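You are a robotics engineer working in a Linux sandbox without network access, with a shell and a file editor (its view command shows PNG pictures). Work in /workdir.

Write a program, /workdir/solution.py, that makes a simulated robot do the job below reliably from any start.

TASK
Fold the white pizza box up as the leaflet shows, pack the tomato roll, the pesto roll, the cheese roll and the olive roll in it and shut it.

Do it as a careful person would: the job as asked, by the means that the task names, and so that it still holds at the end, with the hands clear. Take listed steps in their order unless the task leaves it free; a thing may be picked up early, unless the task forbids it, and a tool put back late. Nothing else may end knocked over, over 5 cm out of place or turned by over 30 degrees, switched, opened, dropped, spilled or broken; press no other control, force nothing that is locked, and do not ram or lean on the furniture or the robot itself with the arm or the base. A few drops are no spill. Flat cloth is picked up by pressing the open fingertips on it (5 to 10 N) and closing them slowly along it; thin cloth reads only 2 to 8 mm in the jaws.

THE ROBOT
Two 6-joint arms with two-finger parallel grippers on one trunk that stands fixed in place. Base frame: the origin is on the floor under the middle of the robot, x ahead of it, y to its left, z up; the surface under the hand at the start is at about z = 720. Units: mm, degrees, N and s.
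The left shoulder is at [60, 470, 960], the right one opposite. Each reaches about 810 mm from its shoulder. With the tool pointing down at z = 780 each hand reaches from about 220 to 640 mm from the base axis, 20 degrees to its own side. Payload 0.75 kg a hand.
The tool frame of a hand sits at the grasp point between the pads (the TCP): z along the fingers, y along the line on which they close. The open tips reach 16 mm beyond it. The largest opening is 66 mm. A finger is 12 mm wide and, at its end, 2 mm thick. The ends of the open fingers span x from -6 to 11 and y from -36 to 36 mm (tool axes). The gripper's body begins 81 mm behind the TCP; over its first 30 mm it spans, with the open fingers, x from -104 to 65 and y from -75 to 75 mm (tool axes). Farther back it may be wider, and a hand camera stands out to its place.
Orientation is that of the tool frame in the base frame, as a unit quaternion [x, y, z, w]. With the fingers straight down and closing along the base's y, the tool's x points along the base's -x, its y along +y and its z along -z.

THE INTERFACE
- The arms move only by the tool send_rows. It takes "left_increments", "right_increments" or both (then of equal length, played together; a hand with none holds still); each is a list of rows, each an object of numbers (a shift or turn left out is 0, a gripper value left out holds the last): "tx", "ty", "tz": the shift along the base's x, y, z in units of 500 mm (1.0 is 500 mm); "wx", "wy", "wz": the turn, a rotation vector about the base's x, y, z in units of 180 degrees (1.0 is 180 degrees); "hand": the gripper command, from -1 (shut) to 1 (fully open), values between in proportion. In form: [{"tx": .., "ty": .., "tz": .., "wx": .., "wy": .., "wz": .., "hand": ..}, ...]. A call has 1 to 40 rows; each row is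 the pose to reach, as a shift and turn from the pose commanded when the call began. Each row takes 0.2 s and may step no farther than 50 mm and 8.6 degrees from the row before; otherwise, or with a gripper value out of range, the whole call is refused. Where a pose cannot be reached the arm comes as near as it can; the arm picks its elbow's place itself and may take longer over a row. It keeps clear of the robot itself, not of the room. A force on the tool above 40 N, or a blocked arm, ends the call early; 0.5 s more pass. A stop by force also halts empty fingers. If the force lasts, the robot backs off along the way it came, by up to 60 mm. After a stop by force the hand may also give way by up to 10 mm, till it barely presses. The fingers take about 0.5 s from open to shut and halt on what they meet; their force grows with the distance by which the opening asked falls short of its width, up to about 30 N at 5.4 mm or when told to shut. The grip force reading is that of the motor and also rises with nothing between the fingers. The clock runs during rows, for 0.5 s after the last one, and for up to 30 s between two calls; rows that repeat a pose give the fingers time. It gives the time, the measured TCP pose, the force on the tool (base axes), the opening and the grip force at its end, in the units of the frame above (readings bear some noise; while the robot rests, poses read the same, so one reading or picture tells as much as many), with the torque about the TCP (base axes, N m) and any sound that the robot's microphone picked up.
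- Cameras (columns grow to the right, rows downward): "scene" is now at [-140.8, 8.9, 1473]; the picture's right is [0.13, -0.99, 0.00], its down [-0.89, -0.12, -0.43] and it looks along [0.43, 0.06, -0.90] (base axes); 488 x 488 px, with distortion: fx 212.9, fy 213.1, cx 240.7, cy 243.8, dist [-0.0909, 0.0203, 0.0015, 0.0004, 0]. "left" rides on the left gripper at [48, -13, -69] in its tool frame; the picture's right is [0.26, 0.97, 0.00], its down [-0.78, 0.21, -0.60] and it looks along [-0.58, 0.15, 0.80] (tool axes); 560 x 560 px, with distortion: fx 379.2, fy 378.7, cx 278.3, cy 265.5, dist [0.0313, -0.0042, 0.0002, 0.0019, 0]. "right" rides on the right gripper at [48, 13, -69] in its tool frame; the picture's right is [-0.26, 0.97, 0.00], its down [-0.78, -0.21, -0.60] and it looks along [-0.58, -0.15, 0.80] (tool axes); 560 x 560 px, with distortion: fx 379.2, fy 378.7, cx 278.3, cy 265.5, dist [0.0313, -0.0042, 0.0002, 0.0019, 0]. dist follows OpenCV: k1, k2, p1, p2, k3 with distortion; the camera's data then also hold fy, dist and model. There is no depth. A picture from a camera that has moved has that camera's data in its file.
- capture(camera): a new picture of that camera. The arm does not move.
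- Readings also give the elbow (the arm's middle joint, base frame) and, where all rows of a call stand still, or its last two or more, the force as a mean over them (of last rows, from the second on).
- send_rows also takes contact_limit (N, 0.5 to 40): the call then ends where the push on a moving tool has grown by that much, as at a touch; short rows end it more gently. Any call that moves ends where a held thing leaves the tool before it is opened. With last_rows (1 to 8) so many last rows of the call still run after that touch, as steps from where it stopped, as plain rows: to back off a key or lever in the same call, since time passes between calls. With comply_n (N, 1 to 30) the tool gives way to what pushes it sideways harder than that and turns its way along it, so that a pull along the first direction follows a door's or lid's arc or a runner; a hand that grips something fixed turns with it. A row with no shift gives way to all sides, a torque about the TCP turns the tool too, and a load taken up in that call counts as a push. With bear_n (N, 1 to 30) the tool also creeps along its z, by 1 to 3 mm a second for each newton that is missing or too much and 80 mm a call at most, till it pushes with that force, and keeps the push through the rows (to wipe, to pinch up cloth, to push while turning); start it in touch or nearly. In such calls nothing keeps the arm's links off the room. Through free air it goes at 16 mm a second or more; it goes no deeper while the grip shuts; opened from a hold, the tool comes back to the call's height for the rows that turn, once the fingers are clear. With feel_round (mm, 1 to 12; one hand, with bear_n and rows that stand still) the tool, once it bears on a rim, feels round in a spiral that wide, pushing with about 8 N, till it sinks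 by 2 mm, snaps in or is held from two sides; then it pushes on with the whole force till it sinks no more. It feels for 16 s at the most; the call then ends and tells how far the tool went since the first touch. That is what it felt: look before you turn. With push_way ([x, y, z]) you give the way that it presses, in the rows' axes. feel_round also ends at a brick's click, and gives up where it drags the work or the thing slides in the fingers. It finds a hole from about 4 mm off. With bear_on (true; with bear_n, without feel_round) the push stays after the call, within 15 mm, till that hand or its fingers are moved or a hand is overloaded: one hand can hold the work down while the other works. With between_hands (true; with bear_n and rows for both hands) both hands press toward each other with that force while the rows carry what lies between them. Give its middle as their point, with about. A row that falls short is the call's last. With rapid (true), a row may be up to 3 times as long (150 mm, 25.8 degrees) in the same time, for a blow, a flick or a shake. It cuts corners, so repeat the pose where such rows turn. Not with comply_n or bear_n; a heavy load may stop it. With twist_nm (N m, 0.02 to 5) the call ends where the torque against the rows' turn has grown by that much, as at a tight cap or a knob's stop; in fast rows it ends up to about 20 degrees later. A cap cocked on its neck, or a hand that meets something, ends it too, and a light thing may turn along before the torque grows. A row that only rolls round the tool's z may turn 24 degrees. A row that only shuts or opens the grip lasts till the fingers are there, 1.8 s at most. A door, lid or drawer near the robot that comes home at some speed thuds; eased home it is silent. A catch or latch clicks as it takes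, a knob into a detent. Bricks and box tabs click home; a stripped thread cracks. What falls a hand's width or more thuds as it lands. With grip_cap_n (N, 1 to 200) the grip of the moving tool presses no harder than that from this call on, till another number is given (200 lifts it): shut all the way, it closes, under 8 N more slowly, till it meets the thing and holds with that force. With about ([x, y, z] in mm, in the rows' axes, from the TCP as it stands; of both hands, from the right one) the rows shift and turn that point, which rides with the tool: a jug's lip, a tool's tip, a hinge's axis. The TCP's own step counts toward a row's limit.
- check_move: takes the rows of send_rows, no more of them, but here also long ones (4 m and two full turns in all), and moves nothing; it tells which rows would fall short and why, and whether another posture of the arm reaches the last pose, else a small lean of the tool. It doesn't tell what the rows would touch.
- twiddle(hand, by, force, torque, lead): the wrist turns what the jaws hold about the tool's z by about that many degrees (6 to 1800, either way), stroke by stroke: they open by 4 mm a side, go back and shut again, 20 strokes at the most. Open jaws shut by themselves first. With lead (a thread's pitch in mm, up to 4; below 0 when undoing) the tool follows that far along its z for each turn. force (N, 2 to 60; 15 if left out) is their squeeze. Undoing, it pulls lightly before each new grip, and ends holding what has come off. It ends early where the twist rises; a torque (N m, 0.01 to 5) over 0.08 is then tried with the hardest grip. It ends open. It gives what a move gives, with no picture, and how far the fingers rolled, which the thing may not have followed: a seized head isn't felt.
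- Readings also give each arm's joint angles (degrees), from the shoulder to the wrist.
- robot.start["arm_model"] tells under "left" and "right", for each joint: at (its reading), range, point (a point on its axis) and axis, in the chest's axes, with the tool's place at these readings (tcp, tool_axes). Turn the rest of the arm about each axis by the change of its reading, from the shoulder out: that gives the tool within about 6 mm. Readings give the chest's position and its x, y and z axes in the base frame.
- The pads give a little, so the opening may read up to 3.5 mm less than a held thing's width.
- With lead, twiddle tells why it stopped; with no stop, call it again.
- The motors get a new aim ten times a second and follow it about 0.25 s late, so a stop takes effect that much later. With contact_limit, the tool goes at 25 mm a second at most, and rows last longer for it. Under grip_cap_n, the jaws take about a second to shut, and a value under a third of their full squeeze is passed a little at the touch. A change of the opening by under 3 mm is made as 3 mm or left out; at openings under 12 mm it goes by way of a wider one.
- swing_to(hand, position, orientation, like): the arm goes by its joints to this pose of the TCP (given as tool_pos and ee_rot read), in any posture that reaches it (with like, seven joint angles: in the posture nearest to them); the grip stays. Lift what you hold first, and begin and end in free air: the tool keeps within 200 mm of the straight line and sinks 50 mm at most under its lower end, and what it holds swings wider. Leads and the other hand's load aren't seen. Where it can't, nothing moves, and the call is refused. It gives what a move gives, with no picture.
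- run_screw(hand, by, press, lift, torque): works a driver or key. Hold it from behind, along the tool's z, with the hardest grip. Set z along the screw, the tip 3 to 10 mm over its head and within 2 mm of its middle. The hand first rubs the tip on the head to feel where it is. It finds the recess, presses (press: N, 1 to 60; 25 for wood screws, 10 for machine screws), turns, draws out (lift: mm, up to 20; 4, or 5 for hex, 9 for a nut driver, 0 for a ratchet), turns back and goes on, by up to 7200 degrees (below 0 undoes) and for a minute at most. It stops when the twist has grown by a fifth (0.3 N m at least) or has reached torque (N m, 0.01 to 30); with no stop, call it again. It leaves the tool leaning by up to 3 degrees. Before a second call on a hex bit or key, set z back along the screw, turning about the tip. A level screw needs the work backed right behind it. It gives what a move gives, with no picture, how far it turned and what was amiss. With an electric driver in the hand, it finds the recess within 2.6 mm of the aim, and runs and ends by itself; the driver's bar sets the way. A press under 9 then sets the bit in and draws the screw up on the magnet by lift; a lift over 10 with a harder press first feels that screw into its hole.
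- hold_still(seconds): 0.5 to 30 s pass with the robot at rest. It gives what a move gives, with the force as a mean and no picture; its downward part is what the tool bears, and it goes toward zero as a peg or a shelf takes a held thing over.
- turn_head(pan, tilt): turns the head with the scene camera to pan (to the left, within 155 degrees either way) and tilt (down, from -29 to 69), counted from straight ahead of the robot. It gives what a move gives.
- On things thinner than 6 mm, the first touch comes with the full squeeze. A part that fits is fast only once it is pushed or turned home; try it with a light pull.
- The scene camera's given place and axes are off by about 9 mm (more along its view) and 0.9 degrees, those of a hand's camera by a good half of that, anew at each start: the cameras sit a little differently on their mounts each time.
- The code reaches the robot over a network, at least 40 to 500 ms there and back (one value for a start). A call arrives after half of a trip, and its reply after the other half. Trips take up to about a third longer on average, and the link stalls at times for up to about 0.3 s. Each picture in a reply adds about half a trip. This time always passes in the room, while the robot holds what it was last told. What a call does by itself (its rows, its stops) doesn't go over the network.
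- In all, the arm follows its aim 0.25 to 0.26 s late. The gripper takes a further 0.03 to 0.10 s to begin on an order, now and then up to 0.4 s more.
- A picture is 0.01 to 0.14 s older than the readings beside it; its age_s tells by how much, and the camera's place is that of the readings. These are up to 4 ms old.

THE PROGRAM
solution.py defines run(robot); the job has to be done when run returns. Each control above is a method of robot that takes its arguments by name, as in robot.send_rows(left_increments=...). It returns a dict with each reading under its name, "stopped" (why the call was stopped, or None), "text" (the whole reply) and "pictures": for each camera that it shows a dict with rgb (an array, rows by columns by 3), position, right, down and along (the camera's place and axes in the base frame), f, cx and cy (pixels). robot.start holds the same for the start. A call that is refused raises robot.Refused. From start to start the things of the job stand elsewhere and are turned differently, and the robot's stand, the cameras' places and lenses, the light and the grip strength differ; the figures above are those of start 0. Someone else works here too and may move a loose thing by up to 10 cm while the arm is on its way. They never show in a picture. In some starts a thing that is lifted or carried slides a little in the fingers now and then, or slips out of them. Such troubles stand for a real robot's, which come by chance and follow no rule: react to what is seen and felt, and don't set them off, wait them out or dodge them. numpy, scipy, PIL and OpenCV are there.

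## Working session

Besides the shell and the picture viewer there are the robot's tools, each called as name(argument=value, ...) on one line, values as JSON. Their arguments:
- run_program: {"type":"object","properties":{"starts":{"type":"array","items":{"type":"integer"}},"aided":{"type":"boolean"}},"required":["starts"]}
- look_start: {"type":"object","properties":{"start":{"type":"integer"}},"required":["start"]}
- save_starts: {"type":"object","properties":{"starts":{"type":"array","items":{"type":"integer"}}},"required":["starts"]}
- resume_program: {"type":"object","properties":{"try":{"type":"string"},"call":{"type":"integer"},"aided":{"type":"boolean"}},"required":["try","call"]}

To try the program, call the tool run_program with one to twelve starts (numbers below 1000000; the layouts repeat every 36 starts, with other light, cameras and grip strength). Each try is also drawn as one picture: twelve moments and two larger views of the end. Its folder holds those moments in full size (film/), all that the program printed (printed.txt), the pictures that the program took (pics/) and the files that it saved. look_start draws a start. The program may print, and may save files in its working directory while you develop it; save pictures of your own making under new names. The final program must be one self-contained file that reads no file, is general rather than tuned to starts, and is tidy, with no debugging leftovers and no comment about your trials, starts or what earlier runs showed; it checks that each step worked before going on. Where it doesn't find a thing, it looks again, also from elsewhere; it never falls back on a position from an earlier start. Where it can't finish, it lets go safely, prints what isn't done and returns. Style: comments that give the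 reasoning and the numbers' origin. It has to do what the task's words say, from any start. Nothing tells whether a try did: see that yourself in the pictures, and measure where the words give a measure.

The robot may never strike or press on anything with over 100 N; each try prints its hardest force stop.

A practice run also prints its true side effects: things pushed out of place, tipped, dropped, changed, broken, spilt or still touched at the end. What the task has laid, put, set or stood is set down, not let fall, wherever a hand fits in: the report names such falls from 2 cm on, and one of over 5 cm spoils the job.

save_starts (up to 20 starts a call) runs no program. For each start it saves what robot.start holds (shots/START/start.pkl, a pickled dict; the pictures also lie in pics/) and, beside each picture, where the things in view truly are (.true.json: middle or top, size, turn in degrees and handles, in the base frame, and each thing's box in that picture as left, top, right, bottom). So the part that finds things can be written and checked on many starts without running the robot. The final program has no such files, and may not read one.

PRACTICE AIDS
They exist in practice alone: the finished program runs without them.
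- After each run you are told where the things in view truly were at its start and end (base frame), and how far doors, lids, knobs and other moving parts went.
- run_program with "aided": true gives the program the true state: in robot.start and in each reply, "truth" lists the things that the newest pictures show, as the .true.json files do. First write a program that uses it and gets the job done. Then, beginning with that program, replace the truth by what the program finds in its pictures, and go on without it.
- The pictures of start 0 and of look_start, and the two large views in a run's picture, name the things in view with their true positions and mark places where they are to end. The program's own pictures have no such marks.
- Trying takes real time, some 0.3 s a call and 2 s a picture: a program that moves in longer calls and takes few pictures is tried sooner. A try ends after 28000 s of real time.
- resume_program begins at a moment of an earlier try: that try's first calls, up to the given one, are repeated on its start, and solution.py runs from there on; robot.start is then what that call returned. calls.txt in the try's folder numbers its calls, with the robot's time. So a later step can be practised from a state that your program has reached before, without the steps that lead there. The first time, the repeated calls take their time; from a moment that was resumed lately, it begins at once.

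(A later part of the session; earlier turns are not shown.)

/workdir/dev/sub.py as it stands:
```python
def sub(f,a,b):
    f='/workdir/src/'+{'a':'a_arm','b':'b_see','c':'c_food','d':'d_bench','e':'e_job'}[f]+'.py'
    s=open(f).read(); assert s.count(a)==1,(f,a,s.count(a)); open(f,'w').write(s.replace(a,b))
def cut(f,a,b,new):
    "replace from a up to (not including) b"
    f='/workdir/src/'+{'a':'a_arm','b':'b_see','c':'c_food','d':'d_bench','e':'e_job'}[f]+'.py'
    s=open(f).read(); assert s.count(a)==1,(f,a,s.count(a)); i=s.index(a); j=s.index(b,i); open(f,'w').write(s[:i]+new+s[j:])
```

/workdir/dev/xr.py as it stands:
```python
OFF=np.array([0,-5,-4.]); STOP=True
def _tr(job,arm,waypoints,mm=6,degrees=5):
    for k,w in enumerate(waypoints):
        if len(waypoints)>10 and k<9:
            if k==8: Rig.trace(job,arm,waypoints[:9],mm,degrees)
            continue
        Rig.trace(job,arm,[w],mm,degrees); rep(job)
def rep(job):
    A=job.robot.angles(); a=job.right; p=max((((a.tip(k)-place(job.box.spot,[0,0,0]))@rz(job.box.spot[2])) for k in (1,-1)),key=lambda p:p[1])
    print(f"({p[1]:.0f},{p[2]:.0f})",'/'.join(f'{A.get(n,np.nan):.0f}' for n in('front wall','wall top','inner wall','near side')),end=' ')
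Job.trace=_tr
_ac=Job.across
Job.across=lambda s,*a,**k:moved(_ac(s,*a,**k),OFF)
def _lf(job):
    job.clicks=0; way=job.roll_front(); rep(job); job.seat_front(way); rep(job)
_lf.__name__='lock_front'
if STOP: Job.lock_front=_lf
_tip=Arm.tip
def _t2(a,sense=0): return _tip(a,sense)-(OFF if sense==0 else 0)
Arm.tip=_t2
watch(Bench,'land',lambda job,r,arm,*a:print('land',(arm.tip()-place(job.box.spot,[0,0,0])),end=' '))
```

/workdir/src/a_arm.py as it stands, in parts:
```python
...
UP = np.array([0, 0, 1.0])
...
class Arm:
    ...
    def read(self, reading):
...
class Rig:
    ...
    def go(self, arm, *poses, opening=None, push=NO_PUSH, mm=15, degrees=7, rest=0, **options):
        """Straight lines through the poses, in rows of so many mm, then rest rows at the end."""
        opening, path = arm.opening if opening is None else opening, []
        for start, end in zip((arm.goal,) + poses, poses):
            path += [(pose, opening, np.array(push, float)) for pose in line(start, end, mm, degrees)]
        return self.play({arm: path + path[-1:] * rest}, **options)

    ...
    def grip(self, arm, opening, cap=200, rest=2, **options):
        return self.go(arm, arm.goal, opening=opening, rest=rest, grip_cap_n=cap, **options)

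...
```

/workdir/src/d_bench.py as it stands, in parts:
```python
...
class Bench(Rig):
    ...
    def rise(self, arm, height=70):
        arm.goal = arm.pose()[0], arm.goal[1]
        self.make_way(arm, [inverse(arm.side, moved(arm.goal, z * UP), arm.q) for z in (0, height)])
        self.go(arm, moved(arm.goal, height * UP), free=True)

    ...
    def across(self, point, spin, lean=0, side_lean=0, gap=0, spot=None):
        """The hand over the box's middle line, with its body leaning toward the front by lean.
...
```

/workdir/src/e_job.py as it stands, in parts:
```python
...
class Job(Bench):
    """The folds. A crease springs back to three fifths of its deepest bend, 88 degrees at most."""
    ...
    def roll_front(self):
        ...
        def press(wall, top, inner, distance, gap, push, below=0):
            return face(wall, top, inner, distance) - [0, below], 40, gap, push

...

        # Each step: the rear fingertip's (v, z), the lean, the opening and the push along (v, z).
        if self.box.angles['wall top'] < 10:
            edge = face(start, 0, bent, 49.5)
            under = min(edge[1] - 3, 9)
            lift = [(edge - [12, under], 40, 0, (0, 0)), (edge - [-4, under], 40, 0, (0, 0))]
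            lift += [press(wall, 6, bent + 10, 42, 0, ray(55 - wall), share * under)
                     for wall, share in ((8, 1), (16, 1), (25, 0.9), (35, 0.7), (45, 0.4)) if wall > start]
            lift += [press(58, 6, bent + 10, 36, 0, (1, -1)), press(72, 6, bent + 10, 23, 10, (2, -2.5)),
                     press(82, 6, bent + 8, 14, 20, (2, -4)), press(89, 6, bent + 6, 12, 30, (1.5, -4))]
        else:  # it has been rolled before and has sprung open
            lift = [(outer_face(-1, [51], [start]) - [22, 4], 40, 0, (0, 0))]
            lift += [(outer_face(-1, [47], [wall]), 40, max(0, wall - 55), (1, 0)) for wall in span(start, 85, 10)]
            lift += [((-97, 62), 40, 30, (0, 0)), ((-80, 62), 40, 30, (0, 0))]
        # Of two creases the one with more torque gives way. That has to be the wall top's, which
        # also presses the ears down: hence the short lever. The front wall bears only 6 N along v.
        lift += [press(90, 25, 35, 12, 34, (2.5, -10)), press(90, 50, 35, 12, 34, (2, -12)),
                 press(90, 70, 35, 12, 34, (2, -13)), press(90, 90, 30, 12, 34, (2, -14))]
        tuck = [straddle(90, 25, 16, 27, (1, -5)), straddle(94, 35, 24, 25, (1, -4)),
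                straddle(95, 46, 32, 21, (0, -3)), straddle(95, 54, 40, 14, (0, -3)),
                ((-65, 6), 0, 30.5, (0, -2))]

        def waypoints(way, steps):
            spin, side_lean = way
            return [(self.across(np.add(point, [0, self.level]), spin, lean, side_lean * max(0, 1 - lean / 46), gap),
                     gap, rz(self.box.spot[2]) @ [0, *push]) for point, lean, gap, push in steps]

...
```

```bash
cd /workdir && cp dev/xr.py dev/xs.py && cat >> dev/xs.py <<'E'
def _seat(job,way):
    arm=job.right
    def pose(z,lean): return job.across((-90.5,z+job.level),way[0],lean,way[1])
    job.go(arm,pose(8,0),opening=14,rest=2); rep(job)
    job.go(arm,pose(38,0),mm=8,rest=1); rep(job)
    job.grip(arm,0,rest=3); rep(job); print('g',arm.gap)
    for lean in (-6,-12,-18,-24,-30):
        job.go(arm,pose(38+lean/10,lean),push=-4*UP,degrees=3,rest=1); rep(job); print('g',arm.gap,'lean',lean)
        if job.clicks: break
    job.grip(arm,24,rest=3); job.go(arm,pose(42,0)); job.rise(arm)
Job.seat_front=_seat
E
X=xs dev/mk lock_front 084_start45 328
```

```text
(no output)
```

resume_program(try="084_start45", call=328, aided=true)

```text
start 45: the program ran to its end; ended at 709 s after 47 calls; force stops 9, the hardest at 50 N; side effects: roll board was pushed out of place; pizza box is still touched; pizza box inner is still touched; pizza box right back ear is still touched; picture: runs/093_start45/film.png
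truly, at the start (base frame, mm): white pizza box middle [447.0, 220.0, 721.0], turned -1.0 degrees; tomato roll middle [313.0, -130.0, 742.0], turned 95.0 degrees; white pizza box inside top [447.0, 221.0, 723.0], turned -1.0 degrees; pesto roll middle [321.0, -219.0, 742.0], turned 175.0 degrees; cheese roll middle [409.0, -121.0, 742.0], turned -105.0 degrees; olive roll middle [417.0, -211.0, 742.0], turned -25.0 degrees; serving board middle [365.0, -170.0, 726.0], turned 95.0 degrees; white pizza box left front ear middle [321.0, 101.0, 721.0], turned to -0.0 degrees (shut 90.0, open 0.0); white pizza box left side middle [323.0, 221.0, 721.0], turned to 0.0 degrees (shut 90.0, open 0.0); white pizza box front wall middle [445.0, 100.0, 721.0], turned to -0.0 degrees (shut 90.0, open 0.0); white pizza box wall top middle [445.0, 71.0, 721.0], turned to -0.0 degrees (shut 90.0, open 0.0); white pizza box inner wall middle [445.0, 43.0, 721.0], turned to -0.0 degrees (shut 90.0, open 0.0); white pizza box left back ear middle [324.0, 341.0, 721.0], turned to 0.0 degrees (shut 90.0, open 0.0); white pizza box back wall middle [449.0, 339.0, 721.0], turned to -0.0 degrees (shut 90.0, open 0.0); white pizza box right front ear middle [570.0, 98.0, 721.0], turned to -0.0 degrees (shut 90.0, open 0.0); white pizza box right side middle [572.0, 218.0, 721.0], turned to 0.0 degrees (shut 90.0, open 0.0)
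truly, at the end (base frame, mm): white pizza box middle [423.0, 77.0, 721.0], turned 1.0 degrees; tomato roll middle [324.0, -216.0, 742.0], turned 94.0 degrees; white pizza box inside top [423.0, 79.0, 723.0], turned 1.0 degrees; pesto roll middle [331.0, -306.0, 742.0], turned 174.0 degrees; cheese roll middle [390.0, -201.0, 742.0], turned -108.0 degrees; white pizza box inner wall middle [425.0, -7.0, 774.0], turned to 26.3 degrees (shut 90.0, open 0.0); white pizza box wall top middle [426.0, -35.0, 770.0], turned to 82.4 degrees (shut 90.0, open 0.0); white pizza box front wall middle [425.0, -28.0, 745.0], turned to 65.6 degrees (shut 90.0, open 0.0); white pizza box back wall middle [420.0, 197.0, 722.0], turned to 0.0 degrees (shut 90.0, open 0.0); white pizza box right front ear middle [496.0, -13.0, 748.0], turned to 87.4 degrees (shut 90.0, open 0.0); white pizza box left back ear middle [350.0, 167.0, 748.0], turned to 87.8 degrees (shut 90.0, open 0.0); white pizza box right back ear middle [492.0, 170.0, 748.0], turned to 87.7 degrees (shut 90.0, open 0.0); white pizza box left side middle [323.0, 75.0, 747.0], turned to 88.4 degrees (shut 90.0, open 0.0); white pizza box right side middle [523.0, 79.0, 747.0], turned to 88.4 degrees (shut 90.0, open 0.0); white pizza box lid middle [418.0, 311.0, 722.0], turned to -0.0 degrees (shut 90.0, open 0.0); white pizza box left lid wing middle [303.0, 312.0, 722.0], turned to 0.0 degrees (shut 90.0, open 0.0)
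truly, parts that move: white pizza box left front ear turns from 90 (shut) to 0 (open) degrees: -0 at the start, -0 to 87.8 on the way, 87.8 at the end; white pizza box left side turns from 90 (shut) to 0 (open) degrees: 0 at the start, 0 to 88.4 on the way, 88.4 at the end; white pizza box front wall turns from 90 (shut) to 0 (open) degrees: -0 at the start, -0 to 93.5 on the way, 65.6 at the end; white pizza box wall top turns from 90 (shut) to 0 (open) degrees: -0 at the start, -0 to 82.4 on the way, 82.4 at the end; white pizza box inner wall turns from 90 (shut) to 0 (open) degrees: -0 at the start, -0 to 32.6 on the way, 26.3 at the end; white pizza box left back ear turns from 90 (shut) to 0 (open) degrees: 0 at the start, 0 to 87.8 on the way, 87.8 at the end; white pizza box back wall turns from 90 (shut) to 0 (open) degrees: -0 at the start, -0 to 0.1 on the way, 0 at the end; white pizza box right front ear turns from 90 (shut) to 0 (open) degrees: -0 at the start, -0 to 138.4 on the way, 87.4 at the end
land [-0.9 72.   6.3] land [   1.1 -113.3    6.4] (-96,68) 86/5/26/86 (-91,61) 92/13/30/85 (-84,58) 93/38/32/83 (-82,55) 93/59/27/83   ! 350 ['_tr', 'trace'] stopped in row 1 (right hand): the force on the tool passed  []
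(-82,55) 93/60/24/82 (-77,55) 94/59/24/82   ! 354 ['_tr', 'trace'] stopped in row 4 (right hand): the force on the tool passed  []
(-71,56) 93/57/26/82   ! 356 ['_tr', 'trace'] stopped in row 5 (right hand): the force on the tool passed  []
(-70,56) 93/57/28/82   ! 358 ['_tr', 'trace'] stopped in row 5 (right hand): the force on the tool passed  []
(-68,56) 93/57/28/83   ! 360 ['_tr', 'trace'] stopped in row 5 (right hand): the force on the tool passed  []
(-67,56) 93/57/30/83   ! 362 ['_lf', 'roll_front'] stopped in row 4 (right hand): the force on the tool passed  []
  ! 364 ['_lf', 'roll_front'] stopped in row 5 (right hand): the force on the tool passed  []
  ! 366 ['_lf', 'roll_front'] stopped in row 5 (right hand): the force on the tool passed  []
 roll_front(F38)(-79,55) 92/64/22/84   ! 369 ['_lf', '_seat'] stopped in row 1 (right hand): the force on the tool passed  []
(-77,56) 90/64/23/88 (-84,53) 70/81/28/88 (-96,53) 71/81/26/88 g 0.0
(-96,53) 72/82/26/88 g 0.0 lean -6
(-96,53) 71/82/26/88 g 0.0 lean -12
(-100,52) 66/82/26/88 g 0.0 lean -18

FAILED 375 GiveUp('the right hand cannot reach [417. -18. 770.]') ['_lf:1933', '_seat:1947', 'go:419', 'play:395', 'send:347', 'command:263'] [423.0, 77.0] y1 FW66 WT82 IW26 FS88 FFE87 FBE88 NS88 NBE88
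```

```bash
cd /workdir && cat > /tmp/e2.py <<'E'
exec(open('/workdir/dev/sub.py').read())
cut('e','''            lift += [press(58, 6''','''        else:  # it has been rolled''','''            lift += [press(58, 6, bent + 10, 36, 0, (1, -1)), press(72, 6, bent + 10, 25, 10, (2, -2.5)),
                     press(82, 6, bent + 8, 17, 20, (2, -4)), press(89, 6, bent + 6, 15, 30, (1.5, -4))]
''')
cut('e','''        # Of two creases the one''','''        tuck = [''','''        # Of two creases the one with more torque gives way. That has to be the wall top's, which
        # also presses the ears down: hence the short lever. Over 3 N along v would cave the wall in.
        lift += [press(90, 25, 35, 13, 34, (2.5, -6)), press(90, 50, 35, 13, 34, (0, -9)),
                 press(90, 70, 35, 13, 34, (-1.5, -10)), press(90, 90, 30, 13, 34, (-1.5, -12))]
''')
E
python3 /tmp/e2.py; X=xr dev/mk lock_front 084_start45 328
```

```text
(no output)
```

resume_program(try="084_start45", call=328, aided=true)

```text
start 45: the program ran to its end; ended at 718 s after 48 calls; force stops 0; side effects: roll board was pushed out of place; picture: runs/094_start45/film.png
truly, at the start (base frame, mm): white pizza box middle [447.0, 220.0, 721.0], turned -1.0 degrees; tomato roll middle [313.0, -130.0, 742.0], turned 95.0 degrees; white pizza box inside top [447.0, 221.0, 723.0], turned -1.0 degrees; pesto roll middle [321.0, -219.0, 742.0], turned 175.0 degrees; cheese roll middle [409.0, -121.0, 742.0], turned -105.0 degrees; olive roll middle [417.0, -211.0, 742.0], turned -25.0 degrees; serving board middle [365.0, -170.0, 726.0], turned 95.0 degrees; white pizza box left front ear middle [321.0, 101.0, 721.0], turned to -0.0 degrees (shut 90.0, open 0.0); white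 pizza box left side middle [323.0, 221.0, 721.0], turned to 0.0 degrees (shut 90.0, open 0.0); white pizza box front wall middle [445.0, 100.0, 721.0], turned to -0.0 degrees (shut 90.0, open 0.0); white pizza box wall top middle [445.0, 71.0, 721.0], turned to -0.0 degrees (shut 90.0, open 0.0); white pizza box inner wall middle [445.0, 43.0, 721.0], turned to -0.0 degrees (shut 90.0, open 0.0); white pizza box left back ear middle [324.0, 341.0, 721.0], turned to 0.0 degrees (shut 90.0, open 0.0); white pizza box back wall middle [449.0, 339.0, 721.0], turned to -0.0 degrees (shut 90.0, open 0.0); white pizza box right front ear middle [570.0, 98.0, 721.0], turned to -0.0 degrees (shut 90.0, open 0.0); white pizza box right side middle [572.0, 218.0, 721.0], turned to 0.0 degrees (shut 90.0, open 0.0)
truly, at the end (base frame, mm): white pizza box middle [418.0, 73.0, 722.0], turned 0.0 degrees; tomato roll middle [324.0, -216.0, 742.0], turned 94.0 degrees; white pizza box inside top [418.0, 74.0, 723.0], turned 0.0 degrees; pesto roll middle [331.0, -306.0, 742.0], turned 174.0 degrees; cheese roll middle [390.0, -201.0, 742.0], turned -108.0 degrees; olive roll middle [426.0, -299.0, 742.0], turned -26.0 degrees; white pizza box lid flap middle [418.0, 417.0, 722.0], turned to 0.0 degrees (shut 90.0, open 0.0); white pizza box left lid wing middle [303.0, 310.0, 722.0], turned to 0.0 degrees (shut 90.0, open 0.0); white pizza box lid middle [418.0, 307.0, 722.0], turned to -0.0 degrees (shut 90.0, open 0.0); serving board middle [375.0, -258.0, 726.0], turned 94.0 degrees; white pizza box right lid wing middle [532.0, 311.0, 722.0], turned to 0.1 degrees (shut 90.0, open 0.0); white pizza box left back ear middle [347.0, 164.0, 748.0], turned to 87.8 degrees (shut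 90.0, open 0.0); white pizza box back wall middle [418.0, 193.0, 722.0], turned to 0.0 degrees (shut 90.0, open 0.0); white pizza box right back ear middle [489.0, 165.0, 748.0], turned to 87.4 degrees (shut 90.0, open 0.0)
truly, parts that move: white pizza box left front ear turns from 90 (shut) to 0 (open) degrees: -0 at the start, -0 to 87.8 on the way, 87.8 at the end; white pizza box left side turns from 90 (shut) to 0 (open) degrees: 0 at the start, 0 to 88.4 on the way, 88.3 at the end; white pizza box front wall turns from 90 (shut) to 0 (open) degrees: -0 at the start, -0 to 90.9 on the way, 52 at the end; white pizza box wall top turns from 90 (shut) to 0 (open) degrees: -0 at the start, -0 to 73.4 on the way, 41.8 at the end; white pizza box inner wall turns from 90 (shut) to 0 (open) degrees: -0 at the start, -0 to 111.2 on the way, 66 at the end; white pizza box left back ear turns from 90 (shut) to 0 (open) degrees: 0 at the start, 0 to 87.8 on the way, 87.8 at the end; white pizza box back wall turns from 90 (shut) to 0 (open) degrees: -0 at the start, -0 to 0.2 on the way, 0 at the end; white pizza box right front ear turns from 90 (shut) to 0 (open) degrees: -0 at the start, -0 to 98.5 on the way, 89 at the end
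land [-0.5 72.   6.2] land [   1.6 -112.7    6.2] (-95,70) 86/6/27/86 (-87,65) 91/12/35/86 (-81,60) 91/33/40/86 (-80,51) 89/69/40/86 (-79,49) 91/72/40/87 (-75,48) 91/73/37/87 (-69,44) 91/73/42/87 (-66,35) 90/73/57/88 (-67,21) 89/72/74/88 (-66,7) 88/71/83/88   ! 357 ['_lf', 'roll_front'] stopped in row 3 (right hand): the held thing left the tool; []
 roll_front(F32)(-90,3) 90/69/111/88  seat_front(F28)(-85,68) 52/42/66/88 
== lock_front ck373 t708 [419.0, 72.0] y0 FW52 WT42 IW66 FS88 FFE89 FBE87 NS88 NBE88
END [418.0, 73.0] y0 FBE87 NBE88
```

```bash
cd /workdir; ls; wc -l src/*.py; ls runs | tail -20; cat dev/mk; cat dev/xr.py
```

```text
__pycache__
dev
pics
runs
shots
solution.py
src
start0
tab.py
v
  468 src/a_arm.py
  354 src/b_see.py
   60 src/c_food.py
  391 src/d_bench.py
  560 src/e_job.py
 1833 total
083_start40
083_start45
084_start26
084_start38
084_start45
084_start48
084_start55
084_start60
084_start65
084_start70
085_start45
086_start45
087_start45
088_start45
089_start45
090_start45
091_start45
092_start45
093_start45
094_start45
#!/bin/bash
# mk [last step|-] [run call] : dev build ; mk final
cd /workdir
if [ "$1" = final ]; then cat src/*.py > solution.py; python3 -m py_compile solution.py; exit; fi
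cat src/*.py dev/rig.py > solution.py
[ -n "$X" ] && cat dev/$X.py >> solution.py
[ -z "$1" -o "$1" = - ] && echo "LAST=None" >> solution.py || echo "LAST='$1'" >> solution.py
[ -z "$2" ] && echo "RESUME=None" >> solution.py || echo "RESUME=('$2',$3)" >> solution.py
python3 -m py_compile solution.py
OFF=np.array([0,-5,-4.]); STOP=True
def _tr(job,arm,waypoints,mm=6,degrees=5):
    for k,w in enumerate(waypoints):
        if len(waypoints)>10 and k<9:
            if k==8: Rig.trace(job,arm,waypoints[:9],mm,degrees)
            continue
        Rig.trace(job,arm,[w],mm,degrees); rep(job)
def rep(job):
    A=job.robot.angles(); a=job.right; p=max((((a.tip(k)-place(job.box.spot,[0,0,0]))@rz(job.box.spot[2])) for k in (1,-1)),key=lambda p:p[1])
    print(f"({p[1]:.0f},{p[2]:.0f})",'/'.join(f'{A.get(n,np.nan):.0f}' for n in('front wall','wall top','inner wall','near side')),end=' ')
Job.trace=_tr
_ac=Job.across
Job.across=lambda s,*a,**k:moved(_ac(s,*a,**k),OFF)
def _lf(job):
    job.clicks=0; way=job.roll_front(); rep(job); job.seat_front(way); rep(job)
_lf.__name__='lock_front'
if STOP: Job.lock_front=_lf
_tip=Arm.tip
def _t2(a,sense=0): return _tip(a,sense)-(OFF if sense==0 else 0)
Arm.tip=_t2
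watch(Bench,'land',lambda job,r,arm,*a:print('land',(arm.tip()-place(job.box.spot,[0,0,0])),end=' '))
```

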